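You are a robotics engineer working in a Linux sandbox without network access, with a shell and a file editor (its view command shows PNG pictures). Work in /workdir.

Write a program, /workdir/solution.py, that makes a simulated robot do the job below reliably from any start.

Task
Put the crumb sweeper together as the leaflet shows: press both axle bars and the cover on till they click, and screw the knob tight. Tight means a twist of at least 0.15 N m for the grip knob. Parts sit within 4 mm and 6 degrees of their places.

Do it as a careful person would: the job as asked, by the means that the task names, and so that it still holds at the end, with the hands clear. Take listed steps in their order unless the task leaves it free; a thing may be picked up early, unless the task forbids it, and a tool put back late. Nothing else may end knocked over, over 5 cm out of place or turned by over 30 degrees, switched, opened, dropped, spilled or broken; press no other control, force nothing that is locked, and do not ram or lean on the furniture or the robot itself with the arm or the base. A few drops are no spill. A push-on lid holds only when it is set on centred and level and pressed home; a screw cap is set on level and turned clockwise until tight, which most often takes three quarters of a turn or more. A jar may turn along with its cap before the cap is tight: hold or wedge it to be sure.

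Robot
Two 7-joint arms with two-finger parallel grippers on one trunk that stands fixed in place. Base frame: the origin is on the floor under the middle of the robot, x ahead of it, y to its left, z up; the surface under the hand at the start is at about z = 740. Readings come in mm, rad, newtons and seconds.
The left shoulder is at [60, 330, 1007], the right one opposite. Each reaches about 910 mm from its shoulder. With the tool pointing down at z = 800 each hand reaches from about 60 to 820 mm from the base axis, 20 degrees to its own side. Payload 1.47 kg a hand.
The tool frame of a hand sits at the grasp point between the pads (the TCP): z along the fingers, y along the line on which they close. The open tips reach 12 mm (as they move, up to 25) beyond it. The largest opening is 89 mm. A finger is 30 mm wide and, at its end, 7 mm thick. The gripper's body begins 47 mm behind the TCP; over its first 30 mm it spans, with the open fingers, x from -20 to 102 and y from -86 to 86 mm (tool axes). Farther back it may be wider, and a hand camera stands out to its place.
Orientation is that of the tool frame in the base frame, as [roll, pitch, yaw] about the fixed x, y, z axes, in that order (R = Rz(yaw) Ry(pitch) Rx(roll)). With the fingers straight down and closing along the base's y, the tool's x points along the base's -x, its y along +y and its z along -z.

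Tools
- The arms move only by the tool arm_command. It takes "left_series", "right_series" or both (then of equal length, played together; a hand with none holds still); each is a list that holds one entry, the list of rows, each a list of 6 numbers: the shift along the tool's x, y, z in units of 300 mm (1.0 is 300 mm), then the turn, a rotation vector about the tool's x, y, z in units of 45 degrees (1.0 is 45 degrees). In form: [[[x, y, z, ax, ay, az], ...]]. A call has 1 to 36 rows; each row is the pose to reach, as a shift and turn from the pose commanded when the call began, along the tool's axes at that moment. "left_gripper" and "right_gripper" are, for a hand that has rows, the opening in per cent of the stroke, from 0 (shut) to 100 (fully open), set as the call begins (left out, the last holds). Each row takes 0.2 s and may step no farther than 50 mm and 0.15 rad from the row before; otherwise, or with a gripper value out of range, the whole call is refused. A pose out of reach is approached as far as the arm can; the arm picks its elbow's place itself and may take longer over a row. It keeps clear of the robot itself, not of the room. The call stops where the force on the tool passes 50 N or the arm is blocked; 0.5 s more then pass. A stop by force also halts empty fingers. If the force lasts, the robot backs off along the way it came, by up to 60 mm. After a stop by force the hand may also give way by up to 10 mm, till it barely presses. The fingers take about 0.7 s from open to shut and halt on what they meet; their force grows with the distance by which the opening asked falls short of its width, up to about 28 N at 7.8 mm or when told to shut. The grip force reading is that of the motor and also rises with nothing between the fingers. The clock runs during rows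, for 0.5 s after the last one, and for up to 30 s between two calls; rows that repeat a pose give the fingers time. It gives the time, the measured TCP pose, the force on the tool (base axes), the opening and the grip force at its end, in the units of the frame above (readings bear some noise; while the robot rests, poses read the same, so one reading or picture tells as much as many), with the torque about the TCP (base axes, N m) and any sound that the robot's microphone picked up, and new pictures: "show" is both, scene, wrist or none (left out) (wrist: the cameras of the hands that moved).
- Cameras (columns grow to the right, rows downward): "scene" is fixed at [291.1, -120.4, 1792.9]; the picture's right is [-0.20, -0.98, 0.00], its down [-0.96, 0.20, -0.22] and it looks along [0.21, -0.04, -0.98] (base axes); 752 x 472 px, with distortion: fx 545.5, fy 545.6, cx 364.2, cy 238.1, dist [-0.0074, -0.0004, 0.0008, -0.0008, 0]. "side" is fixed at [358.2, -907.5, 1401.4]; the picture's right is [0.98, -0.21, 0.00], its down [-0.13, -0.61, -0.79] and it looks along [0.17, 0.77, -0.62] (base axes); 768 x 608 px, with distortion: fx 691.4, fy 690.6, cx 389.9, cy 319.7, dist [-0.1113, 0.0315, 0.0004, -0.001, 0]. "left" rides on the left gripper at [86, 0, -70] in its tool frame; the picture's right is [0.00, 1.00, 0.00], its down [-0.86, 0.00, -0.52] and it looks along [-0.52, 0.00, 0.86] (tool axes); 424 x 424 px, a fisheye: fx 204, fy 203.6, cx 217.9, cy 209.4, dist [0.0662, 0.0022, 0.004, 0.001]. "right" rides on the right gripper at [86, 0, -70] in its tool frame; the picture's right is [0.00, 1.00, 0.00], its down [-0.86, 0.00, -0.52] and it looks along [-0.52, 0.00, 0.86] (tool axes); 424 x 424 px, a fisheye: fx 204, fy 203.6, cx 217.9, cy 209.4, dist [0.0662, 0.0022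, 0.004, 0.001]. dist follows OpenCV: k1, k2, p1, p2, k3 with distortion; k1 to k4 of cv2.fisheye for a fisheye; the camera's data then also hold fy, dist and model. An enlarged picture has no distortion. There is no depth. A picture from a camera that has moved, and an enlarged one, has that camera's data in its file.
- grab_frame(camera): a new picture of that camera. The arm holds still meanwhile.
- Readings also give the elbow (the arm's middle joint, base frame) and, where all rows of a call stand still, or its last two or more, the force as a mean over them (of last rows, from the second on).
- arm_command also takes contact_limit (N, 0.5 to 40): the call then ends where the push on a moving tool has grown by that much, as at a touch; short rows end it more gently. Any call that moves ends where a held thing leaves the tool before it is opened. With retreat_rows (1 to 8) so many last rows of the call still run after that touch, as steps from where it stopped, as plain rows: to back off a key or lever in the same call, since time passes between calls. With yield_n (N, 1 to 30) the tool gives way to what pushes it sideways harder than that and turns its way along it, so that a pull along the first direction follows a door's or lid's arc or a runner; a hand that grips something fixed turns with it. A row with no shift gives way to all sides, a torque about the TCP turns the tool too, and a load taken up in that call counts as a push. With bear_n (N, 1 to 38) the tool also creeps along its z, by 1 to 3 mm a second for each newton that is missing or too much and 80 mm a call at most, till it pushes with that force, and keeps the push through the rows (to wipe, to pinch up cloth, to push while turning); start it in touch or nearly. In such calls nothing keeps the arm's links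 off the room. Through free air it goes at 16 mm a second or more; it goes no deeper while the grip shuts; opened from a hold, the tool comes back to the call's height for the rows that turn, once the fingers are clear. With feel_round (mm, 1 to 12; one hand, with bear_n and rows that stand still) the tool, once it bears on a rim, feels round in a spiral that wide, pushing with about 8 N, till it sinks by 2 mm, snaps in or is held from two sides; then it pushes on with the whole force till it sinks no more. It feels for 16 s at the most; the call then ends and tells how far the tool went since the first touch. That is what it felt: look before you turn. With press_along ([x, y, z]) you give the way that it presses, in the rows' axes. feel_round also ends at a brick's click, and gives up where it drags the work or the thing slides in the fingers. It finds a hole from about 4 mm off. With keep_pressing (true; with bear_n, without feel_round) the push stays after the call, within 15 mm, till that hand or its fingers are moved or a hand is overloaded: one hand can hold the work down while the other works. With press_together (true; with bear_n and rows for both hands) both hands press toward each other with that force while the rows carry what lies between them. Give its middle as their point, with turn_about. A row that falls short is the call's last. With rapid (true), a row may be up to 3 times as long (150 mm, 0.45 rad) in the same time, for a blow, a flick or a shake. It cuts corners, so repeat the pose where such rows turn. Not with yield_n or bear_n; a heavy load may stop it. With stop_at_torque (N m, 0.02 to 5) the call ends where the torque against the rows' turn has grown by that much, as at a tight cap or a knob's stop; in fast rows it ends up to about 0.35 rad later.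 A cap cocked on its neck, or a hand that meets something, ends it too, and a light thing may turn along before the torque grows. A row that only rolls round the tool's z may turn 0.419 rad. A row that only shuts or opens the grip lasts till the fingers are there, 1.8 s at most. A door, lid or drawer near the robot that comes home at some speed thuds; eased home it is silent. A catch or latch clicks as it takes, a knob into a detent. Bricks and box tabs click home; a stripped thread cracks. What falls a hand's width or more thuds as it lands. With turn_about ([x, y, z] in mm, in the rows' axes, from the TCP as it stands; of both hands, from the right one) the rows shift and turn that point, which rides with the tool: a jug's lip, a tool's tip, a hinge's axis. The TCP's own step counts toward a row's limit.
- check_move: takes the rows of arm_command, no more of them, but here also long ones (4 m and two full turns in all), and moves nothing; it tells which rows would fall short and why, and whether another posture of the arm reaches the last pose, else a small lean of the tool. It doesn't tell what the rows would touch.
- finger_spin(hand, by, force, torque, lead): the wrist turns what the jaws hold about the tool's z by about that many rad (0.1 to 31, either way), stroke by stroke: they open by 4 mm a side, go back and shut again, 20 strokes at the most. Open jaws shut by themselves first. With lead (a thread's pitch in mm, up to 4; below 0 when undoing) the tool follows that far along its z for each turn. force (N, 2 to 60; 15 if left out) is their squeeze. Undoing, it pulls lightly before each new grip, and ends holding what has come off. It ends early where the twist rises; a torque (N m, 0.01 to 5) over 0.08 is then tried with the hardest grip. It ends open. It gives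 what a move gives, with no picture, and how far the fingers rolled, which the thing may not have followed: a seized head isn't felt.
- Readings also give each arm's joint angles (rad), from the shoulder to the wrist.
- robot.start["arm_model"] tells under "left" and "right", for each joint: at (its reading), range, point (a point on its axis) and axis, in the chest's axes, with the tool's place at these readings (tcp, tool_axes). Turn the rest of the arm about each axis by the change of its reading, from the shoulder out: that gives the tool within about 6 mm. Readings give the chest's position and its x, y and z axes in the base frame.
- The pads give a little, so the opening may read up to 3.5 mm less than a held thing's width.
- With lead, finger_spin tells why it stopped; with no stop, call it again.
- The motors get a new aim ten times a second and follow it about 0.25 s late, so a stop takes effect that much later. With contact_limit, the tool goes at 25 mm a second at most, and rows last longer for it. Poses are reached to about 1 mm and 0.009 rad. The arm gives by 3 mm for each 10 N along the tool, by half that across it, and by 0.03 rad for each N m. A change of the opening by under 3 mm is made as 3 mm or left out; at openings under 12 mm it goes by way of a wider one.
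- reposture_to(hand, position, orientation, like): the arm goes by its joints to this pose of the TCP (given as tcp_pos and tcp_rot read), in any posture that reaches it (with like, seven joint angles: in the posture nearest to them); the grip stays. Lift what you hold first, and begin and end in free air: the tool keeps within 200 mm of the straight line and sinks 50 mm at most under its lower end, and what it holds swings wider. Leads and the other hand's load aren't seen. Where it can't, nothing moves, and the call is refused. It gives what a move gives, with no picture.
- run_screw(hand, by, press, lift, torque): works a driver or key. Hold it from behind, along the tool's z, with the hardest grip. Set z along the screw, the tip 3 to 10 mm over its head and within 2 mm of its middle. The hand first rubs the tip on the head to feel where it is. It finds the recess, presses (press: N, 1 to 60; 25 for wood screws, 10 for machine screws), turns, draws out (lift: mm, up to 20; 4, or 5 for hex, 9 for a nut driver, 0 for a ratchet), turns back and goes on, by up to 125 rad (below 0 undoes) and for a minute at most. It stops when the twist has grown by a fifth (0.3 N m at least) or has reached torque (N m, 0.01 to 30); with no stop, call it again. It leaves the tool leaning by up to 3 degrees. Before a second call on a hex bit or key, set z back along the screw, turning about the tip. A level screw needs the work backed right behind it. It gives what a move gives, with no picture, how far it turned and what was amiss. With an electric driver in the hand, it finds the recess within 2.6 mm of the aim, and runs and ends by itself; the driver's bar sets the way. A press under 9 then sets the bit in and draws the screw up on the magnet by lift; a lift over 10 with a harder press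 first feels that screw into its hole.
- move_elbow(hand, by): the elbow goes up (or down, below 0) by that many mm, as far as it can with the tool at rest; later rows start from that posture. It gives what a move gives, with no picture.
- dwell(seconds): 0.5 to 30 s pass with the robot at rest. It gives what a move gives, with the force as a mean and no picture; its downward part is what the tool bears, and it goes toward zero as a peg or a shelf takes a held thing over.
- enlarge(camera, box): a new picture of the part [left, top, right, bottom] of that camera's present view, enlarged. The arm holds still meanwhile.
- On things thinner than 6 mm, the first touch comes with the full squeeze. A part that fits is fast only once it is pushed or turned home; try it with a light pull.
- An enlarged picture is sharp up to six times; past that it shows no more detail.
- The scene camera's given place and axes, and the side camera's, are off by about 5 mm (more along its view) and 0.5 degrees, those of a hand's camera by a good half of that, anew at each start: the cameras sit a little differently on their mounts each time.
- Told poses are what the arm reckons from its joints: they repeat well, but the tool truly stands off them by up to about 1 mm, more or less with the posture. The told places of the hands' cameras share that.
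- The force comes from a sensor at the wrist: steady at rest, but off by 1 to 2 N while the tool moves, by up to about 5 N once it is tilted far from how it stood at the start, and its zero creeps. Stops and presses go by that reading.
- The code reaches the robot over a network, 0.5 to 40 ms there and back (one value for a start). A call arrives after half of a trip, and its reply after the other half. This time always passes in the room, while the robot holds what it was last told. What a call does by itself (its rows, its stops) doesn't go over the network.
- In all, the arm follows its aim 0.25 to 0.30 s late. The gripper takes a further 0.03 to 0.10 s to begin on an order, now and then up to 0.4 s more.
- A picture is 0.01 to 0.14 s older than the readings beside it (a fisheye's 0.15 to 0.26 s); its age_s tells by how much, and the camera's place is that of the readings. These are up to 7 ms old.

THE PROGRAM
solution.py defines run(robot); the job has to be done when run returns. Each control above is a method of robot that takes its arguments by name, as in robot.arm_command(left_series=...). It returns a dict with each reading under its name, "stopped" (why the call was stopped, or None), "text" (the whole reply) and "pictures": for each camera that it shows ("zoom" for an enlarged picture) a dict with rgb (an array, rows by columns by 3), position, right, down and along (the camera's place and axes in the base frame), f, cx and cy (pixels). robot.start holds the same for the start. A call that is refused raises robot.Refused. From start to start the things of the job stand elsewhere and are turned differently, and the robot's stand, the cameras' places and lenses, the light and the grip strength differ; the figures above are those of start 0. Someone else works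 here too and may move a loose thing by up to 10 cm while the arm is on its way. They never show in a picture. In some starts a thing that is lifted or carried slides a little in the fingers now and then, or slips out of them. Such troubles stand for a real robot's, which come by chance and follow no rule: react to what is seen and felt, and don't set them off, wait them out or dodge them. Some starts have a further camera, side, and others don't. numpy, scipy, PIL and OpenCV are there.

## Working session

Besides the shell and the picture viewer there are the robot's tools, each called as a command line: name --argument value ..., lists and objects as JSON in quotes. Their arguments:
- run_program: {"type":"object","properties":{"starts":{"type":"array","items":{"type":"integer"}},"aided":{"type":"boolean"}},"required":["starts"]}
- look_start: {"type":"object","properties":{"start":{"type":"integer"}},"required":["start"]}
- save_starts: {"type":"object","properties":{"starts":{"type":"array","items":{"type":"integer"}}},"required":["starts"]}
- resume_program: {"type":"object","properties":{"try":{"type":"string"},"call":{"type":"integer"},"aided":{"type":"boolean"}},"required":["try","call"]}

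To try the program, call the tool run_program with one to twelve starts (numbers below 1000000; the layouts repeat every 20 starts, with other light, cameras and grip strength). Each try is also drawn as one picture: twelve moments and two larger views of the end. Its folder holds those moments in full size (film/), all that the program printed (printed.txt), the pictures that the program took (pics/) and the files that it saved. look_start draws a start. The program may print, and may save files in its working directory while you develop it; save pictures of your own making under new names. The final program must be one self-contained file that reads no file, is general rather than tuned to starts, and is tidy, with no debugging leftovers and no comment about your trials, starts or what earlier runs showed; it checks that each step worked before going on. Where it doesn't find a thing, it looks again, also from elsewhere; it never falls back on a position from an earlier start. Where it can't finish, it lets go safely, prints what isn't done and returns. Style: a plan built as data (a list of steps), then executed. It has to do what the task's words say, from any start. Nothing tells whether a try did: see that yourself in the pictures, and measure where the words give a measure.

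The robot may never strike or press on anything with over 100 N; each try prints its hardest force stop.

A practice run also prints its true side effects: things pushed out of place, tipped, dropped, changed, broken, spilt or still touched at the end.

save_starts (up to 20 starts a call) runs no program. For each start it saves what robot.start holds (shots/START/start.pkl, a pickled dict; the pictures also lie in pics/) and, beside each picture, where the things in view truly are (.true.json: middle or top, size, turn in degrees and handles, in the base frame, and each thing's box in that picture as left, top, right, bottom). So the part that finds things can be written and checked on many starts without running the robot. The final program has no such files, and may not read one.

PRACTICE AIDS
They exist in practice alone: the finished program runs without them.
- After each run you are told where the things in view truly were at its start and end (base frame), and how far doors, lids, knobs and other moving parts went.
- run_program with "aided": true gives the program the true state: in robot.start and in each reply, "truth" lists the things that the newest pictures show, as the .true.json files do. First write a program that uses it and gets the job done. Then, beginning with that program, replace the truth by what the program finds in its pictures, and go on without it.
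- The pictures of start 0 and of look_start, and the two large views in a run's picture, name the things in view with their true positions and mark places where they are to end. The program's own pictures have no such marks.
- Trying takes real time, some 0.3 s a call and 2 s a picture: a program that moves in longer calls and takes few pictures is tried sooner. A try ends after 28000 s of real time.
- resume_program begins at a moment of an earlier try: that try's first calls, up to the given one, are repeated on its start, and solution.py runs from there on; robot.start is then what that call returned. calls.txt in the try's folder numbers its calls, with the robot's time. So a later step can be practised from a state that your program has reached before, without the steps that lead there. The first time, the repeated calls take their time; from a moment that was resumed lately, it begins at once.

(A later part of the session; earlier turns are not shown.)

```bash
cd /workdir; cat src/h_skills.py src/i_plan.py; cat dx.py e3.py
```

```text
# ---------------------------------------------------------------- taking a part up

def grasp_pose(hand, kind, P, lean=0.0):
    """The tool's pose for gripping a part at P, with the wrist leaning toward the shoulder."""
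    tips = P @ kind.tips
    away = unit((tips[:3, 3] - SHOULDERS[hand.side]) * (1, 1, 0))
    T = pose(tips[:3, 3], lean * np.cross(away, EZ)) @ pose(-tips[:3, 3]) @ P @ inverse(kind.grip())
    corners = np.array([(x, s * (kind.width / 2 + 14), tip_reach(kind.width)) for x in (-13, 13) for s in SIDES])
    return raised(T, max(0, hand.table_z + 2 - carry(T, corners)[:, 2].min()))


def seat_poses(bench, kind, seat):
    return [bench.chassis @ seat @ turn for turn in kind.turns()]


def seat_strain(bench, hand, kind, seat):
    if seat is None:
        return math.inf
    return min(bench.strain(hand, P @ inverse(kind.grip())) for P in seat_poses(bench, kind, seat))


def choose_grasp(bench, things, seat):
    """The easiest grasp; it is `direct` if the same hand can go on to the seat with it."""
    options = []
    for thing, hand, lean in itertools.product(things, bench.hands, (0, 0.15, 0.3, 0.45)):
        onward = math.inf if lean else seat_strain(bench, hand, thing.kind, seat)
        for turn in thing.kind.turns():
            P = thing.pose @ turn
            cost = bench.strain(hand, grasp_pose(hand, thing.kind, P, lean)) + min(onward, 300) + 400 * lean
            options.append((cost + 40 * (hand is not bench.active), hand, thing, P, lean, onward < math.inf))
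    cost, *grasp = min(options, key=lambda option: option[0])
    if cost == math.inf:
        bench.loose = []
        raise Setback(f"the {things[0].kind.name} is out of reach")
    return grasp


def sight(bench, hand, kind, P, span):
    """Measure a part that should lie near P; it is looked for all round if it is not there."""
    view = hand.look(calibrate=True)
    P = flat(*P[:2, 3], hand.table_z + kind.rest, yaw_of(P))
    others = bench.bodies_near(P)
    rough = search(view, kind.solids, P, (span, span, 0, 0, 0, span / 120 if kind.period else 0), others)
    fit = refine(view, kind.solids, rough, LEVEL, others)
    if fit.support > 0.6:
        return levelled(fit.pose)
    bench.spot(PlanView(view), [CHASSIS if kind is bench.sweeper else kind])
    raise Setback(f"the {kind.name} is not where it was")


def check_hold(hand):
    kind = hand.held.kind
    if abs(hand.opening - kind.width) > 4:
        hand.held = None
        raise Setback(f"the {kind.name} is not in the fingers")


def measure_held(bench, hand, view):
    """Correct the held part's pose in the hand from a picture; returns it as a body."""
    kind, grip = hand.held
    others, T = bench.bodies_near(hand.pose), hand.pose @ grip
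    along = np.abs(grip[0, :3]).round()
    spin = 0.03 if kind is COVER else 0.003
    fit = refine(view, kind.solids, search(view, kind.solids, T, np.r_[3 * along, 0, 0, 0], others),
                 np.r_[0.1 + 2 * along[:2], 0.05, 0.001, 0.001, spin], others, prior=T)
    about = np.abs(grip[1, :3]).round()
    slid = refine(view, kind.solids, search(view, kind.solids, T, np.r_[8 * along + 8 * EZ, 0.2 * about], others),
                  np.r_[0.1 + 3 * along[:2], 3, 0.001 + 0.1 * about[:2], spin], others)
    if slid.support > max(fit.support + 0.15, 0.55):
        fit = slid
    if fit.support > 0.45:
        hand.held = Held(kind, inverse(hand.pose) @ fit.pose)
    return kind.solids, hand.pose @ hand.held.grip


def pick(bench, hand, kind, P, lean):
    bench.use(hand)
    opening = kind.width + 18
    if hand.travel(raised(grasp_pose(hand, kind, P, lean), 50), TRAVEL_HEIGHT, opening):
        raise Setback("the arm was stopped on its way")
    P = sight(bench, hand, kind, P, 24)
    T = grasp_pose(hand, kind, P, lean)
    if bench.clearance(carry(T, np.array([(x, s * (opening / 2 + 7), 25) for x in (-16, 0, 16) for s in SIDES]))) < 5:
        opening = kind.width + 7
    above = kind.high[2] - kind.tips[2, 3] + 8
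    hand.go(raised(T, above), opening)
    P = sight(bench, hand, kind, P, 6)
    T = grasp_pose(hand, kind, P, lean)
    hand.go(raised(T, above - 4), rest=0)
    if hand.lower(above - 4, step=4) and hand.pose[2, 3] > T[2, 3] + 3:
        raise Setback(f"the fingers met something at the {kind.name}")
    hand.grip(0)
    hand.held = Held(kind, squared(kind, inverse(hand.pose) @ P))
    check_hold(hand)
    hand.go(raised(hand.aim, 20), step=10)
    check_hold(hand)
    measure_held(bench, hand, hand.look())


def squared(kind, grip):
    """The pose in the hand once the flat pads have centred and squared the part."""
    tips = grip @ kind.tips
    pitch = math.atan2(-tips[2, 0], tips[0, 0])
    spin = yaw_of(tips) if kind is COVER else 0
    return pose((tips[0, 3], 0, tips[2, 3]), (0, pitch, 0)) @ flat(0, 0, 0, spin) @ FINGERS_DOWN @ inverse(kind.tips)


def convey(hand, T):
    """Carry the held part, low over the others, to the tool pose T."""
    kind, grip = hand.held
    stopped = hand.travel(T, TABLE_Z + 50 + kind.rest + grip[2, 3])
    check_hold(hand)
    if stopped:
        raise Setback("the arm was stopped on its way")


def release(hand, lift=0.0):
    if lift:
        hand.go(raised(hand.aim, lift), rest=0)
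    hand.grip(max(14, hand.held.kind.width + 5))
    hand.held = None
    hand.go(raised(hand.aim, 35), step=15)


def set_aside(bench, hand, next_grasp=lambda P: 0):
    """Put the held part down on a bare piece of table."""
    kind, grip = hand.held
    P = bench.free_spot(kind, lambda P: bench.strain(hand, P @ inverse(grip)) + next_grasp(P))
    convey(hand, raised(P @ inverse(grip), 35))
    measure_held(bench, hand, hand.look())
    hand.go(raised(P @ inverse(hand.held.grip), 12), step=15)
    hand.lower(25)
    release(hand)
    if kind is CHASSIS:
        bench.chassis = P
    else:
        bench.loose.append(Thing(kind, P))


def fetch(bench, kind, seat):
    """Get a part of this kind into a hand that can take it to its seat."""
    for _ in range(3):
        if bench.missing(CHASSIS) or not any(thing.kind is kind for thing in bench.loose):
            bench.survey([CHASSIS, kind])
        things = [thing for thing in bench.loose if thing.kind is kind]
        if bench.chassis is None or not things:
            raise Setback(f"the {kind.name if things == [] else CHASSIS.name} is not to be seen")
        hand, thing, P, lean, direct = choose_grasp(bench, things, seat)
        bench.forget(thing)
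        pick(bench, hand, kind, P, lean)
        if direct:
            return hand
        taker = min(bench.hands, key=lambda other: seat_strain(bench, other, kind, seat))
        set_aside(bench, hand, lambda P: min(bench.strain(taker, grasp_pose(taker, kind, P @ turn))
                                             for turn in kind.turns()))
    raise Setback(f"no hand gets the {kind.name} to its place")


# ---------------------------------------------------------------- putting a part in its place

def measure_sweeper(bench, hand, view, others, span):
    """Correct the sweeper's pose from a picture; only the parts that have no play are measured."""
    firm, rest = list(CHASSIS.solids), list(others)
    for kind, seat in bench.fitted:
        if kind in (BAR, COVER):
            firm += [solid.moved(seat) for solid in kind.solids]
        else:
            rest.append((kind.solids, bench.chassis @ seat))
    T = flat(*bench.chassis[:2, 3], hand.table_z, yaw_of(bench.chassis))
    T = search(view, bench.sweeper.solids, T, (span, span, 0, 0, 0, span / 200), others)
    rest = [(solids, T @ inverse(bench.chassis) @ U) for solids, U in rest[len(others):]] + list(others)
    fit = refine(view, firm, T, np.array([3, 3, 0.3, 0.002, 0.002, 0.05]), rest)
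    if fit.support < 0.5:
        return False
    bench.chassis = fit.pose
    hand.table_z += 0.4 * (fit.pose[2, 3] - hand.table_z)
    return True


def put_in(bench, step):
    """Fetch a part and lower it into its seat by touch; returns the hand, which still holds it."""
    kind = step.kind
    hand = fetch(bench, kind, step.seat)
    seat = step.seat @ min(kind.turns(), key=lambda turn: bench.strain(
        hand, bench.chassis @ step.seat @ turn @ inverse(hand.held.grip)))
    shift = np.zeros(3)

    def goal():
        return levelled(bench.chassis @ seat @ pose(shift)) @ inverse(hand.held.grip)

    def measure(span):
        view = hand.look()
        return measure_sweeper(bench, hand, view, [measure_held(bench, hand, view)], span)

    convey(hand, pose(bench.chassis[:3, :3] @ step.peek(seat)) @ raised(goal(), 42))
    if not measure(24):
        bench.chassis = None
        raise Setback("the sweeper is not where it was")
    hand.go(raised(goal(), 42), rest=0)
    for _ in range(4):
        hand.go(raised(goal(), step.entry), step=12)
        check_hold(hand)
        measure(3)
        hand.settle(raised(goal(), step.entry))
        hand.lower(step.entry + 3)
        contact = hand.bear(5)
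        check_hold(hand)
        part = hand.pose @ hand.held.grip
        if part[2, 3] - (bench.chassis @ seat)[2, 3] < step.home:
            return hand
        lever = carry(inverse(part), hand.pose[:3, 3] + contact) / kind.high
        axis = np.abs(lever[:2]).argmax()
        shift[axis] -= np.sign(lever[axis])
        hand.go(raised(hand.aim, step.entry + 2 - (part[2, 3] - (bench.chassis @ seat)[2, 3])), step=10, rest=0)
    raise Setback(f"the {kind.name} does not go into its place")


def check_seated(bench, hand, step):
    view = hand.look()
    measure_sweeper(bench, hand, view, [(step.kind.solids, bench.chassis @ step.seat)], 4)
    P, others = bench.chassis @ step.seat, [(bench.sweeper.solids, bench.chassis)]
    fit = refine(view, step.kind.solids, search(view, step.kind.solids, P, (3, 2, 5, 0, 0, 0), others),
                 np.array([2, 2, 2, 0.05, 0.05, 0.05]), others)


def lay_in(bench, step):
    hand = put_in(bench, step)
    release(hand, step.slack)
    check_seated(bench, hand, step)
    bench.add(step.kind, step.seat)


def press_home(hand, what):
    for force in (32, 38):
        hand.bear(force, rows=9)
        if "snap" in str(hand.reply.get("heard")):
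            return
    raise Setback(f"the {what} does not click")


def snap_bar(bench, step):
    hand = put_in(bench, step)
    release(hand)
    check_seated(bench, hand, step)
    top = bench.chassis @ step.seat @ flat(0, 0, BAR.high[2] + tip_reach(0))
    hand.go(raised(flat(*top[:3, 3], yaw_of(hand.aim)) @ FINGERS_DOWN, 10), 0, rest=4)
    hand.lower(12)
    press_home(hand, BAR.name)
    hand.go(raised(hand.aim, 35), step=15)
    bench.add(BAR, step.seat)


def snap_cover(bench, step):
    hand = put_in(bench, step)
    press_home(hand, COVER.name)
    hand.go(raised(hand.aim, 0.5))
    release(hand)
    check_seated(bench, hand, step)
    bench.add(COVER, step.seat)


def screw_knob(bench, step):
    hand = put_in(bench, step)
    knob_experiment(bench, hand, step)


def find_chassis(bench, step):
    bench.survey([CHASSIS])
    if bench.chassis is None:
        raise Setback("the chassis is not to be seen")


# ---------------------------------------------------------------- the plan

# seat: the part's pose in the chassis's axes. entry: how far over it the part is still free.
# home: how near to it the part must sink. slack: how far it is lifted to free the fingers.
Step = namedtuple("Step", "action kind seat entry home slack peek", defaults=(None, 0, 0, 0, lambda seat: 0 * EZ))


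def beside_bar(seat):
    return -0.6 * seat[1, 3] * EY


def behind_cover(seat):
    return -55 * (seat @ COVER.tips)[:3, 0]


PLAN = [
    Step(find_chassis, CHASSIS),
    Step(lay_in, AXLE, flat(77, 0, 9.1, QUARTER), 23, 6, 3),
    Step(lay_in, AXLE, flat(-77, 0, 9.1, QUARTER), 23, 6, 3),
    Step(lay_in, ROLLER, flat(19, 0, 12.3, QUARTER), 23, 5, 2),
    Step(lay_in, ROLLER, flat(-19, 0, 12.3, QUARTER), 23, 5, 2),
    Step(lay_in, COMB, flat(0, 0, 6.4, QUARTER), 17, 4.5, 2),
    Step(lay_in, PAN, flat(48, 0, 3, QUARTER), 27, 3.5, 3),
    Step(lay_in, PAN, flat(-48, 0, 3, QUARTER), 27, 3.5, 3),
    Step(snap_bar, BAR, flat(0, 41, 20), 10, 5, peek=beside_bar),
    Step(snap_bar, BAR, flat(0, -41, 20), 10, 5, peek=beside_bar),
    Step(snap_cover, COVER, flat(0, 0, 15), 19, 4, peek=behind_cover),
    Step(screw_knob, KNOB, flat(0, 0, 47.5), 16, 30),
]
ATTEMPTS = 6


def recover(bench):
    """Get the working hand empty and clear of the table."""
    hand = bench.active
    if hand is not None:
        hand.go(raised(hand.aim, 30), step=15)
        if hand.held:
            set_aside(bench, hand)


def run(robot):
    bench = Bench(robot, [step.kind for step in PLAN[1:]])
    for number, step in enumerate(PLAN):
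        for attempt in range(ATTEMPTS):
            try:
                if attempt:
                    recover(bench)
                step.action(bench, step)
                break
            except Setback as setback:
                print(f"{step.kind.name}: {setback}")
        else:
            print("Not done:", ", ".join(later.kind.name for later in PLAN[number:]))
            break
    bench.use(None)

import pickle,sys,time
np.set_printoptions(precision=2,suppress=True,linewidth=190)
_LOG=[None]; _N=[0]; _B=[None]
def log(*a):
    if _LOG[0] is None: _LOG[0]=open('log.txt','w',buffering=1)
    print(*a,file=_LOG[0])
def ps(T): return '[%.2f %.2f %.2f] yaw %.2f tilt %.2f'%(*T[:3,3],math.degrees(yaw_of(T)),math.degrees(math.acos(min(1,abs(T[2,2])))))
def tool(x,y,z,yawdeg,lean=0): return flat(x,y,z,math.radians(yawdeg))@FINGERS_DOWN@pose(turn=(0,math.radians(lean),0))
def _who(d=2):
    f=sys._getframe(d); out=[]
    while f and len(out)<3:
        if f.f_code.co_name not in('play','go','<lambda>','_call','_refine','call'): out.append(f.f_code.co_name)
        f=f.f_back
    return '<'.join(out)
class _Robot:
    def __init__(s,r): s._r=r; s.start=r.start; s.Refused=r.Refused
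    def __getattr__(s,name):
        def _call(**k):
            try: R=getattr(s._r,name)(**k)
            except s.Refused as e: log('REFUSED',name,e); raise
            _N[0]+=1
            if name=='grab_frame':
                p=dict(R['pictures'][k['camera']]); b=_B[0]
                for h in (b.hands if b else []):
                    if h.side==k['camera']: p.update(tcp=h.pose,open=h.opening,mount=h.mount,table_z=h.table_z,held=h.held and (h.held.kind.name,h.held.grip))
                if b: p.update(chassis=b.chassis,fitted=[(t.kind.name,t.pose) for t in b.fitted],loose=[(t.kind.name,t.pose) for t in b.loose],leaflet=b.leaflet)
                pickle.dump(p,open('c%03d.pkl'%_N[0],'wb')); log('#%d pic'%_N[0],k['camera'],_who())
            else:
                side=k.get('hand') or ('left' if 'left_series' in k else 'right')
                extra=[(q[:130],R[q]) for q in R if not q.startswith(('left','right','chest')) and q not in('stopped','text','time','pictures','truth')]
                T=np.eye(4); T[:3,:3]=Rotation.from_euler('xyz',R[side+'_tcp_rot']).as_matrix(); T[:3,3]=R[side+'_tcp_pos']
                log('#%d %.0fs'%(_N[0],R['time']),_who(),side[0],ps(T),'F',np.array(R[side+'_contact_force']),'T',np.array(R[side+'_torque']),'o',R[side+'_opening'],'q7 %.2f'%R[side+'_joint angles'][6],*[('STOP '+a[11:18]+str(b)[:(0 if 'as much as' in str(b) else 150)] if a.startswith('stopped') else '%s: %s'%(a,b)) for a,b in extra])
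            if 'truth' in R and name=='grab_frame': s.truth=R['truth']
            return R
        return _call
_r0=refine
def _refine(view,solids,T,sigma,others=(),prior=None):
    f=_r0(view,solids,T,sigma,others,prior); w=_who(); b=_B[0]; P=f.pose
    if w.startswith('measure_held'): P=inverse(b.active.held.kind.grip())@inverse(b.active.pose)@P
    if w.startswith('check_seated'): P=inverse(b.chassis)@P
    if not w.startswith('find'): log('      fit',w.split('<')[0],ps(P),'sup %.2f n %d'%(f.support,f.count))
    return f
refine=_refine
_i0=Bench.__init__
def _init(s,*a): _i0(s,*a); _B[0]=s
Bench.__init__=_init
_s0=Bench.survey
def _survey(s,*a):
    _s0(s,*a); log('SURVEY',None if s.chassis is None else ps(s.chassis),[(t.kind.name.split()[-1],*map(int,t.pose[:2,3])) for t in s.loose])
Bench.survey=_survey
_S0=Setback.__init__
def _sb(s,*a): _S0(s,*a); log('SETBACK',*a)
Setback.__init__=_sb
_p0=pick
def pick(bench,hand,kind,P,lean):
    log('== PICK',kind.name,hand.side,'lean',lean); return _p0(bench,hand,kind,P,lean)
_b0=Hand.bear
def _bear(s,*a,**k):
    c=_b0(s,*a,**k); b=_B[0]
    if s.held and b.chassis is not None:
        P=s.pose@s.held.grip; log('      BEAR',s.held.kind.name,ps(inverse(b.chassis)@P),'contact',carry(inverse(P),s.pose[:3,3]+c)[:2])
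    return c
Hand.bear=_bear
_run0=run
def run(robot):
    t=time.time(); _run0(_Robot(robot)); log('END real %.0f s'%(time.time()-t))

def knob_experiment(bench,hand,step):
    hand.bear(8,rows=6); hand.look()
    pickle.dump(dict(chassis=bench.chassis,mount=hand.mount,side=hand.side,grip=hand.held.grip),open('state.pkl','wb'))
    for i in range(4):
        hand.call('finger_spin',by=6.0,force=20,torque=0.3,lead=1.25); log(hand.reply['text'][-420:]); hand.look()
    hand.held=None; hand.grip(60); hand.go(raised(hand.aim,40)); hand.look()
```

```bash
cd /workdir; grep -n "== PICK" runs/011_start9/log.txt; awk '/PICK axle bar/{f=1} f' runs/011_start9/log.txt | cut -c1-260 | tail -150
```

```text
5:== PICK wheel axle right lean 0
41:== PICK wheel axle left lean 0
78:== PICK brush roller left lean 0
113:== PICK brush roller left lean 0
148:== PICK comb left lean 0
193:== PICK crumb pan left lean 0
228:== PICK crumb pan left lean 0
263:== PICK axle bar left lean 0
301:== PICK axle bar left lean 0
340:== PICK cover right lean 0
378:== PICK grip knob right lean 0
#194 264s put_in<snap_bar<run l [477.80 -68.90 798.50] yaw -97.57 tilt 0.21 F [ 0.   0.2 -0.1] T [-0.04 -0.02  0.01] o 9.9 q7 -0.76
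#195 pic left look<measure<put_in
      fit measure_held [-0.19 -0.14 0.55] yaw -0.12 tilt 0.08 sup 0.94 n 199
      fit measure_held [-0.33 -0.10 0.07] yaw -0.17 tilt 0.06 sup 0.93 n 216
      fit measure_sweeper [434.33 -84.83 740.59] yaw 82.07 tilt 0.07 sup 0.86 n 391
#196 266s settle<put_in<snap_bar l [477.80 -69.00 798.60] yaw -97.57 tilt 0.21 F [ 0.2  0.2 -0.2] T [-0.04  0.02  0.02] o 9.9 q7 -0.76
#197 268s settle<put_in<snap_bar l [477.90 -70.40 798.70] yaw -97.57 tilt 0.21 F [-0.1  0.1 -0.2] T [-0.02 -0.02  0.01] o 9.9 q7 -0.75
#198 269s lower<put_in<snap_bar l [478.50 -70.90 795.60] yaw -97.69 tilt 0.25 F [-0.4  0.2 -0.2] T [-0.03 -0.06  0.02] o 9.9 q7 -0.75 STOP row 4 (
#199 270s bear<_bear<put_in l [478.80 -71.30 790.60] yaw -97.69 tilt 0.23 F [-1.6  0.8  5.4] T [0.04 0.03 0.01] o 9.9 q7 -0.75
      BEAR axle bar [-1.41 -42.14 21.51] yaw -179.88 tilt 0.09 contact [-31.05 -17.52]
#200 272s grip<release<snap_bar l [478.70 -71.20 790.80] yaw -97.69 tilt 0.25 F [-0.5  0.1  0.6] T [-0.03 -0.02  0.01] o 15.2 q7 -0.75
#201 274s release<snap_bar<run l [478.10 -70.70 822.40] yaw -97.69 tilt 0.25 F [ 0.   0.2 -0.1] T [-0.04 -0.01  0.  ] o 14.7 q7 -0.77
#202 pic left look<check_seated<snap_bar
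      fit measure_sweeper [435.55 -85.70 740.90] yaw 81.80 tilt 0.20 sup 0.87 n 473
      fit check_seated [-0.05 -40.47 20.65] yaw 0.32 tilt 0.19 sup 1.00 n 242
#203 276s snap_bar<run<run l [476.40 -91.10 802.80] yaw -97.69 tilt 0.25 F [-0.1  0.3  0. ] T [-0.06 -0.03  0.02] o 0.0 q7 -0.73
#204 277s lower<snap_bar<run l [476.30 -91.30 797.00] yaw -97.69 tilt 0.15 F [ 0.  -0.1  0.4] T [-0.01 -0.02  0.01] o 0.0 q7 -0.73 STOP row 4 (
#205 279s bear<_bear<press_home l [479.30 -94.90 795.70] yaw -97.69 tilt 0.78 F [-6.3  8.1 32.1] T [0.33 0.17 0.02] o 0.0 q7 -0.72 heard: snap
#206 281s snap_bar<run<run l [476.50 -91.00 809.30] yaw -97.69 tilt 0.19 F [-0.1  0.1  0. ] T [-0.02 -0.02  0.01] o 0.0 q7 -0.73
== PICK cover right lean 0
#207 287s travel<use<pick l [380.10 519.90 1000.00] yaw 60.22 tilt 0.29 F [-0.2  0.1 -0.2] T [-0.01 -0.03  0.01] o 0.0 q7 0.55
#208 290s travel<pick<pick r [516.20 -361.30 833.20] yaw -29.22 tilt 0.21 F [ 0.1 -0.1  0. ] T [0.02 0.03 0.01] o 50.4 q7 0.27
#209 pic right look<sight<pick
      fit sight [510.45 -362.80 739.53] yaw -119.01 tilt 0.01 sup 0.85 n 389
#210 291s pick<pick<fetch r [509.80 -363.10 814.50] yaw -29.28 tilt 0.21 F [0.2 0.  0.1] T [0.   0.03 0.01] o 50.4 q7 0.23
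#211 pic right look<sight<pick
      fit sight [510.72 -362.58 739.46] yaw -119.10 tilt 0.01 sup 0.86 n 429
#212 292s pick<pick<fetch r [510.70 -363.10 810.50] yaw -29.28 tilt 0.21 F [0.1 0.  0.1] T [0.   0.02 0.01] o 50.4 q7 0.20
#213 294s lower<pick<pick r [511.10 -362.60 783.20] yaw -29.28 tilt 0.21 F [ 0.1 -0.3  0.2] T [0.05 0.02 0.02] o 50.4 q7 0.14
#214 296s grip<pick<pick r [510.50 -362.60 783.30] yaw -29.11 tilt 0.15 F [0.5 0.  2.8] T [ 0.15 -0.06  0.09] o 34.1 q7 0.14
#215 297s pick<pick<fetch r [510.50 -363.20 802.50] yaw -29.11 tilt 0.21 F [ 0.1 -0.2 -0.9] T [0.03 0.02 0.01] o 34.1 q7 0.19
#216 pic right look<pick<pick
      fit measure_held [-0.07 -0.53 0.74] yaw 0.08 tilt 0.13 sup 0.79 n 426
      fit measure_held [-0.09 -0.62 0.40] yaw 0.09 tilt 0.06 sup 0.77 n 427
#217 300s travel<convey<put_in r [380.80 -78.50 841.00] yaw -8.02 tilt 0.15 F [ 0.  -0.4 -0.7] T [0.07 0.   0.01] o 34.1 q7 0.81
#218 pic right look<measure<put_in
      fit measure_held [-0.15 -0.57 0.70] yaw 0.15 tilt 0.13 sup 0.87 n 424
      fit measure_held [-0.15 -0.56 0.43] yaw 0.14 tilt 0.18 sup 0.87 n 425
      fit measure_sweeper [435.17 -87.78 739.96] yaw 82.56 tilt 0.03 sup 0.78 n 485
#219 302s put_in<snap_cover<run r [436.50 -88.20 840.50] yaw -7.51 tilt 0.15 F [-0.1 -0.1 -1. ] T [ 0.02 -0.03  0.  ] o 34.1 q7 0.62
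#220 304s put_in<snap_cover<run r [435.20 -88.40 817.00] yaw -7.51 tilt 0.24 F [ 0.  -0.2 -0.7] T [0.02 0.   0.01] o 34.1 q7 0.59
#221 pic right look<measure<put_in
      fit measure_held [-0.18 -0.73 0.67] yaw 0.09 tilt 0.14 sup 0.83 n 334
      fit measure_held [-0.15 3.38 1.50] yaw 0.00 tilt 2.52 sup 0.57 n 346
      fit measure_sweeper [434.74 -88.58 739.84] yaw 82.35 tilt 0.00 sup 0.61 n 142
#222 305s settle<put_in<snap_cover r [435.20 -88.40 817.10] yaw -7.51 tilt 0.24 F [ 0.1 -0.2 -0.7] T [0.03 0.01 0.01] o 34.1 q7 0.59
#223 308s lower<put_in<snap_cover r [435.10 -88.40 800.50] yaw -7.62 tilt 0.15 F [-0.1 -0.5  0.3] T [ 0.09  0.03 -0.01] o 34.1 q7 0.56 STOP row 9 (
#224 309s bear<_bear<put_in r [435.30 -88.30 800.40] yaw -7.62 tilt 0.15 F [-1.4 -1.3  4.7] T [ 0.04  0.06 -0.01] o 34.1 q7 0.56
      BEAR cover [0.47 0.12 16.60] yaw -179.88 tilt 0.02 contact [12.26 -4.62]
#225 312s bear<_bear<press_home r [438.20 -86.60 799.10] yaw -7.62 tilt 0.23 F [-5.3 -4.9 29.2] T [-0.16  0.37  0.  ] o 34.1 q7 0.55 heard: snap
      BEAR cover [2.63 -2.62 15.30] yaw -179.88 tilt 0.19 contact [  9.85 -10.82]
#226 313s snap_cover<run<run r [438.20 -86.60 799.10] yaw -7.62 tilt 0.23 F [-5.3 -4.8 29.2] T [-0.16  0.36  0.  ] o 34.1 q7 0.55
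#227 315s grip<release<snap_cover r [437.80 -87.00 799.00] yaw -7.62 tilt 0.12 F [ 0.  -0.3 -0.1] T [0.04 0.01 0.01] o 38.1 q7 0.55
#228 316s release<snap_cover<run r [434.50 -89.50 820.10] yaw -7.62 tilt 0.12 F [ 0.1 -0.2 -0.2] T [0.03 0.01 0.01] o 38.1 q7 0.59
#229 pic right look<check_seated<snap_cover
      fit measure_sweeper [440.02 -92.79 739.81] yaw 81.76 tilt 0.01 sup 0.32 n 393
      fit check_seated [1.40 -2.09 15.32] yaw 0.14 tilt 0.20 sup 0.78 n 410
== PICK grip knob right lean 0
#230 319s travel<pick<pick r [567.90 -189.50 830.30] yaw -0.17 tilt 0.21 F [ 0.1 -0.2 -0.1] T [0.04 0.02 0.01] o 62.0 q7 0.05
#231 pic right look<sight<pick
      fit sight [563.71 -191.14 739.81] yaw 7.47 tilt 0.00 sup 0.94 n 77
#232 320s pick<pick<fetch r [563.90 -190.60 806.40] yaw 7.39 tilt 0.30 F [ 0.  -0.2  0. ] T [0.03 0.01 0.01] o 62.0 q7 -0.09
#233 pic right look<sight<pick
      fit sight [563.67 -191.00 739.77] yaw 9.73 tilt 0.00 sup 0.89 n 90
#234 321s pick<pick<fetch r [563.90 -190.50 801.80] yaw 9.40 tilt 0.35 F [ 0.1 -0.2  0. ] T [0.03 0.02 0.01] o 62.0 q7 -0.12
#235 323s lower<pick<pick r [563.90 -191.00 780.50] yaw 9.80 tilt 0.19 F [ 0.1 -0.2  0. ] T [0.02 0.01 0.01] o 62.0 q7 -0.15
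#236 324s grip<pick<pick r [563.90 -191.00 780.60] yaw 9.80 tilt 0.19 F [ 0.1 -0.2  0.1] T [0.03 0.02 0.02] o 43.6 q7 -0.15
#237 326s pick<pick<fetch r [563.70 -190.70 799.90] yaw 9.80 tilt 0.19 F [ 0.1 -0.4 -0.5] T [0.06 0.02 0.01] o 43.6 q7 -0.13
#238 pic right look<pick<pick
      fit measure_held [-0.21 0.01 -0.30] yaw -0.00 tilt 0.17 sup 0.75 n 63
      fit measure_held [-2.01 0.03 -2.33] yaw 0.00 tilt 0.75 sup 1.00 n 66
#239 328s travel<convey<put_in r [435.90 -87.80 872.10] yaw 37.30 tilt 0.52 F [ 0.2 -0.3 -0.4] T [0.05 0.03 0.01] o 43.6 q7 -0.10
#240 pic right look<measure<put_in
      fit measure_held [-1.98 0.06 -2.33] yaw 0.00 tilt 0.75 sup 0.97 n 64
      fit measure_held [-2.19 0.05 -2.49] yaw 0.00 tilt 1.03 sup 0.95 n 65
      fit measure_sweeper [437.06 -87.71 739.82] yaw 82.40 tilt 0.07 sup 0.85 n 157
#241 329s put_in<screw_knob<run r [438.40 -86.10 871.80] yaw 37.30 tilt 0.52 F [ 0.  -0.2 -0.5] T [0.03 0.01 0.01] o 43.6 q7 -0.11
#242 331s put_in<screw_knob<run r [438.50 -87.20 845.50] yaw 37.30 tilt 0.52 F [ 0.  -0.2 -0.3] T [0.03 0.   0.01] o 43.6 q7 -0.13
#243 pic right look<measure<put_in
      fit measure_held [-1.97 0.08 -2.33] yaw 0.00 tilt 0.75 sup 0.98 n 64
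      fit measure_held [-1.86 0.08 -2.25] yaw -0.00 tilt 0.49 sup 1.00 n 66
      fit measure_sweeper [436.93 -87.82 739.64] yaw 82.51 tilt 0.03 sup 0.83 n 144
#244 332s settle<put_in<screw_knob r [438.60 -87.10 845.70] yaw 37.30 tilt 0.52 F [ 0.1 -0.3 -0.2] T [0.05 0.01 0.02] o 43.6 q7 -0.13
#245 334s lower<put_in<screw_knob r [438.60 -86.70 836.10] yaw 37.30 tilt 0.52 F [0.7 0.1 0.3] T [-0.02  0.02  0.02] o 43.6 q7 -0.14 STOP row 7 (
#246 336s bear<_bear<put_in r [438.60 -86.70 836.10] yaw 37.30 tilt 0.52 F [-1.4 -1.3  4.5] T [-0.03  0.05  0.02] o 43.6 q7 -0.14
      BEAR grip knob [0.31 -0.31 53.57] yaw -45.21 tilt 0.25 contact [-5.72  2.35]
#247 338s bear<_bear<knob_experiment r [438.80 -86.60 836.10] yaw 37.30 tilt 0.52 F [-2.3 -2.   6.7] T [-0.04  0.08  0.01] o 43.6 q7 -0.14
      BEAR grip knob [0.43 -0.49 53.57] yaw -45.21 tilt 0.25 contact [-12.19   4.57]
#248 pic right look<knob_experiment<screw_knob
#249 358s knob_experiment<screw_knob<run r [439.20 -84.90 835.00] yaw -126.11 tilt 0.80 F [ 0.1 -0.3 -0.2] T [0.04 0.02 0.02] o 64.0 q7 2.68 fingers rolled: 6.004 strokes: 3
ot: [-3.131, 0.009, -2.201]
right_contact_force: [0.1, -0.3, -0.2]
right_mean force: [0.14, -0.08, -0.3]
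right_torque: [0.04, 0.02, 0.02]
right_opening: 64.0
right_grasp_force: 0.0
right_joint angles: [1.18, 0.162, -0.607, 2.299, 0.133, 0.702, 2.681]
right_elbow: [122.2, -258.1, 1289.2]
chest position: [-0.1, 0.1, 1006.8]
chest axes: [[1.0, 0.0, 0.0], [0.0, 1.0, 0.0], [0.0, 0.0, 1.0]]
fingers rolled: 6.004
strokes: 3
#250 pic right look<knob_experiment<screw_knob
#251 386s knob_experiment<screw_knob<run r [438.50 -86.50 835.40] yaw -109.89 tilt 0.39 F [ 0.2 -0.3 -0.1] T [0.04 0.04 0.02] o 64.0 q7 2.45 fingers rolled: 6.004 strokes: 3
t: [-3.135, 0.002, -1.918]
right_contact_force: [0.2, -0.3, -0.1]
right_mean force: [0.1, -0.31, -0.21]
right_torque: [0.04, 0.04, 0.02]
right_opening: 64.0
right_grasp_force: 0.2
right_joint angles: [0.855, 0.136, -0.283, 2.299, 0.054, 0.705, 2.452]
right_elbow: [129.9, -272.1, 1290.0]
chest position: [-0.1, 0.1, 1006.8]
chest axes: [[1.0, 0.0, 0.0], [0.0, 1.0, 0.0], [0.0, 0.0, 1.0]]
fingers rolled: 6.004
strokes: 3
#252 pic right look<knob_experiment<screw_knob
#253 414s knob_experiment<screw_knob<run r [437.40 -86.70 835.00] yaw -93.51 tilt 0.30 F [ 0.1 -0.1 -0.1] T [0.02 0.02 0.02] o 64.0 q7 2.19 fingers rolled: 6.004 strokes: 3
rot: [3.14, -0.005, -1.632]
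right_contact_force: [0.1, -0.1, -0.1]
right_mean force: [0.09, -0.19, -0.1]
right_torque: [0.02, 0.02, 0.02]
right_opening: 64.0
right_grasp_force: 0.1
right_joint angles: [0.67, 0.134, -0.098, 2.295, 0.016, 0.716, 2.194]
right_elbow: [135.0, -277.2, 1289.9]
chest position: [-0.1, 0.1, 1006.8]
chest axes: [[1.0, 0.0, 0.0], [0.0, 1.0, 0.0], [0.0, 0.0, 1.0]]
fingers rolled: 6.004
strokes: 3
#254 pic right look<knob_experiment<screw_knob
#255 441s knob_experiment<screw_knob<run r [437.80 -86.20 833.70] yaw -77.58 tilt 0.48 F [ 0.1 -0.3  0. ] T [0.05 0.02 0.02] o 64.0 q7 1.94 fingers rolled: 6.004 strokes: 3
rot: [3.137, -0.007, -1.354]
right_contact_force: [0.1, -0.3, 0.0]
right_mean force: [-0.04, -0.33, -0.03]
right_torque: [0.05, 0.02, 0.02]
right_opening: 64.0
right_grasp_force: 0.0
right_joint angles: [0.564, 0.14, 0.01, 2.29, -0.009, 0.717, 1.936]
right_elbow: [138.0, -280.0, 1289.9]
chest position: [-0.1, 0.1, 1006.8]
chest axes: [[1.0, 0.0, 0.0], [0.0, 1.0, 0.0], [0.0, 0.0, 1.0]]
fingers rolled: 6.004
strokes: 3
#256 pic right look<knob_experiment<screw_knob
#257 442s grip<knob_experiment<screw_knob r [437.80 -86.20 833.70] yaw -77.58 tilt 0.48 F [-0.1 -0.4  0. ] T [ 0.06 -0.02  0.02] o 60.5 q7 1.94
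#258 444s knob_experiment<screw_knob<run r [438.20 -86.20 873.80] yaw -77.58 tilt 0.45 F [ 0.1 -0.3 -0.1] T [0.04 0.01 0.02] o 60.1 q7 1.93
#259 pic right look<knob_experiment<screw_knob
#260 447s travel<use<run r [380.20 -520.20 999.70] yaw -59.99 tilt 0.15 F [ 0.2 -0.1 -0.1] T [0.01 0.03 0.02] o 60.5 q7 0.74
END real 668 s
```

View /workdir/runs/011_start9/film.png

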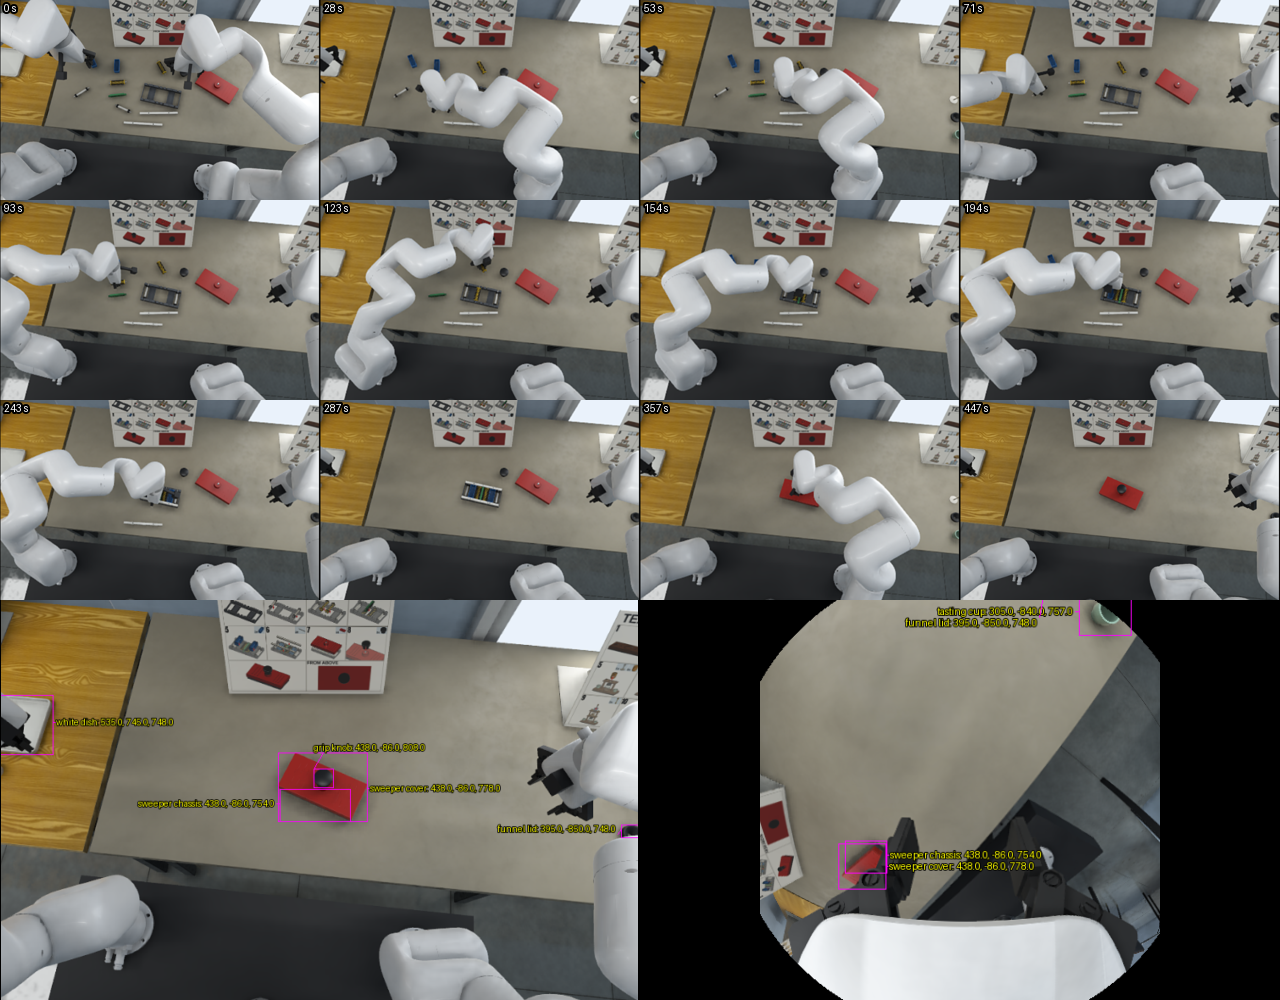

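```bash
cd /workdir; cat m11.py; python3 m11.py runs/011_start9 c248 c250 c252 c254 c256 c259 2>&1 | tail -3; tail -22 runs/011_start9/printed.txt; ls runs/011_start9 | head -20; grep -n "finger_spin" runs/011_start*/calls.txt
```

```text
exec(open('dv.py').read())
ims=[]
for n in sys.argv[2:]:
    p=loadpic(f'runs/{sys.argv[1]}/{n}.pkl'); ims.append(draw(View(p),[],1.2,1.5,n))
tile(ims,4,'v/a.png')
    p=loadpic(f'runs/{sys.argv[1]}/{n}.pkl'); ims.append(draw(View(p),[],1.2,1.5,n))
  File "<string>", line 7, in loadpic
FileNotFoundError: [Errno 2] No such file or directory: 'runs/runs/011_start9/c248.pkl'
c003.pkl
c005.pkl
c007.pkl
c012.pkl
c014.pkl
c017.pkl
c024.pkl
c027.pkl
c029.pkl
c034.pkl
c036.pkl
c039.pkl
c046.pkl
c048.pkl
c050.pkl
c055.pkl
c057.pkl
c060.pkl
c067.pkl
c069.pkl
runs/011_start1/calls.txt:425:425 571.9 s finger_spin
runs/011_start1/calls.txt:427:427 600.7 s finger_spin
runs/011_start1/calls.txt:429:429 620.2 s finger_spin
runs/011_start1/calls.txt:431:431 648.4 s finger_spin
runs/011_start9/calls.txt:249:249 357.5 s finger_spin
runs/011_start9/calls.txt:251:251 385.9 s finger_spin
runs/011_start9/calls.txt:253:253 413.7 s finger_spin
runs/011_start9/calls.txt:255:255 441.3 s finger_spin
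```

```bash
cd /workdir; awk '/PICK grip knob/{f=1} f' runs/011_start1/log.txt | grep -v "^right\|^left\|^chest\|^finger\|^strokes" | cut -c1-300 | tail -32
```

```text
      fit measure_held [-1.39 -0.01 -2.32] yaw -0.00 tilt 1.26 sup 0.98 n 61
      fit measure_sweeper [424.18 -64.13 739.69] yaw 108.51 tilt 0.10 sup 0.81 n 314
#417 536s put_in<screw_knob<run r [423.90 -63.70 869.60] yaw 18.74 tilt 0.24 F [ 0.4 -0.4 -0.6] T [ 0.05  0.06 -0.01] o 43.2 q7 0.31
#418 537s put_in<screw_knob<run r [423.80 -64.40 843.70] yaw 18.74 tilt 0.24 F [ 0.5 -0.2 -0.5] T [ 0.    0.07 -0.01] o 43.2 q7 0.31
#419 pic right look<measure<put_in
      fit measure_held [0.49 0.02 -0.41] yaw 0.00 tilt 0.11 sup 0.98 n 64
      fit measure_held [-1.23 -0.01 -2.21] yaw -0.00 tilt 1.00 sup 0.95 n 65
      fit measure_sweeper [424.98 -64.27 739.24] yaw 108.59 tilt 0.01 sup 0.75 n 321
#420 539s settle<put_in<screw_knob r [424.50 -64.30 843.90] yaw 18.74 tilt 0.24 F [ 0.4 -0.2 -0.2] T [ 0.02  0.06 -0.01] o 43.2 q7 0.31
#421 540s lower<put_in<screw_knob r [425.00 -64.10 836.20] yaw 18.74 tilt 0.24 F [ 1.2 -0.1 -0.3] T [0.06 0.11 0.  ] o 43.2 q7 0.31 STOP row 6 (
#422 542s bear<_bear<put_in r [425.00 -64.10 836.20] yaw 18.74 tilt 0.24 F [ 1.1 -1.3  3.2] T [0.05 0.15 0.01] o 43.2 q7 0.31
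      BEAR grip knob [0.02 -0.65 56.00] yaw -89.86 tilt 0.21 contact [-12.31   0.95]
#423 544s bear<_bear<knob_experiment r [425.20 -64.00 836.10] yaw 18.74 tilt 0.24 F [-1.9 -2.5  8.1] T [0.   0.21 0.  ] o 43.2 q7 0.31
      BEAR grip knob [0.05 -0.87 55.90] yaw -89.86 tilt 0.21 contact [-15.44  -5.75]
#424 pic right look<knob_experiment<screw_knob
#425 572s knob_experiment<screw_knob<run r [425.10 -63.60 835.70] yaw 34.66 tilt 0.73 F [ 0.5 -0.2 -0.4] T [ 0.01  0.08 -0.02] o 64.0 q7 0.06 fingers rolled: 6.004 strokes: 4
t: [3.135, -0.011, 0.605]
#426 pic right look<knob_experiment<screw_knob
#427 601s knob_experiment<screw_knob<run r [426.00 -64.00 836.40] yaw 50.82 tilt 1.40 F [ 0.8 -0.2 -0.3] T [ 0.01  0.12 -0.01] o 64.0 q7 -0.20 fingers rolled: 6.004 strokes: 4
 [3.124, -0.017, 0.887]
#428 pic right look<knob_experiment<screw_knob
#429 620s knob_experiment<screw_knob<run r [423.90 -63.50 837.90] yaw -113.10 tilt 1.42 F [ 0.7 -0.3 -0.2] T [ 0.03  0.1  -0.02] o 64.0 q7 2.64 fingers rolled: 6.004 strokes: 3
t: [-3.119, 0.01, -1.974]
#430 pic right look<knob_experiment<screw_knob
#431 648s knob_experiment<screw_knob<run r [422.80 -63.70 839.90] yaw -97.00 tilt 1.43 F [ 0.6 -0.5 -0.2] T [ 0.06  0.08 -0.01] o 64.0 q7 2.37 fingers rolled: 6.004 strokes: 3
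 [-3.117, 0.004, -1.693]
#432 pic right look<knob_experiment<screw_knob
#433 649s grip<knob_experiment<screw_knob r [422.80 -63.70 839.90] yaw -97.00 tilt 1.43 F [ 0.7 -0.5  0. ] T [ 0.06  0.09 -0.01] o 60.0 q7 2.37
#434 651s knob_experiment<screw_knob<run r [423.60 -63.20 879.80] yaw -97.00 tilt 1.43 F [ 0.5 -0.2 -0.1] T [ 0.02  0.08 -0.02] o 60.0 q7 2.35
#435 pic right look<knob_experiment<screw_knob
#436 654s travel<use<run r [379.70 -519.90 1000.50] yaw -60.45 tilt 0.42 F [ 0.4 -0.5 -0.2] T [ 0.05  0.05 -0.02] o 60.0 q7 0.76
END real 1040 s
```

```bash
cd /workdir; python3 m11.py 011_start9 c248 c250 c252 c254 c256 c259 2>&1 | tail -3; cat runs/011_start9/printed.txt; ls runs/011_start9 | grep -v pkl
```

```text
calls.txt
film
film.png
log.txt
pics
printed.txt
solution.py
```

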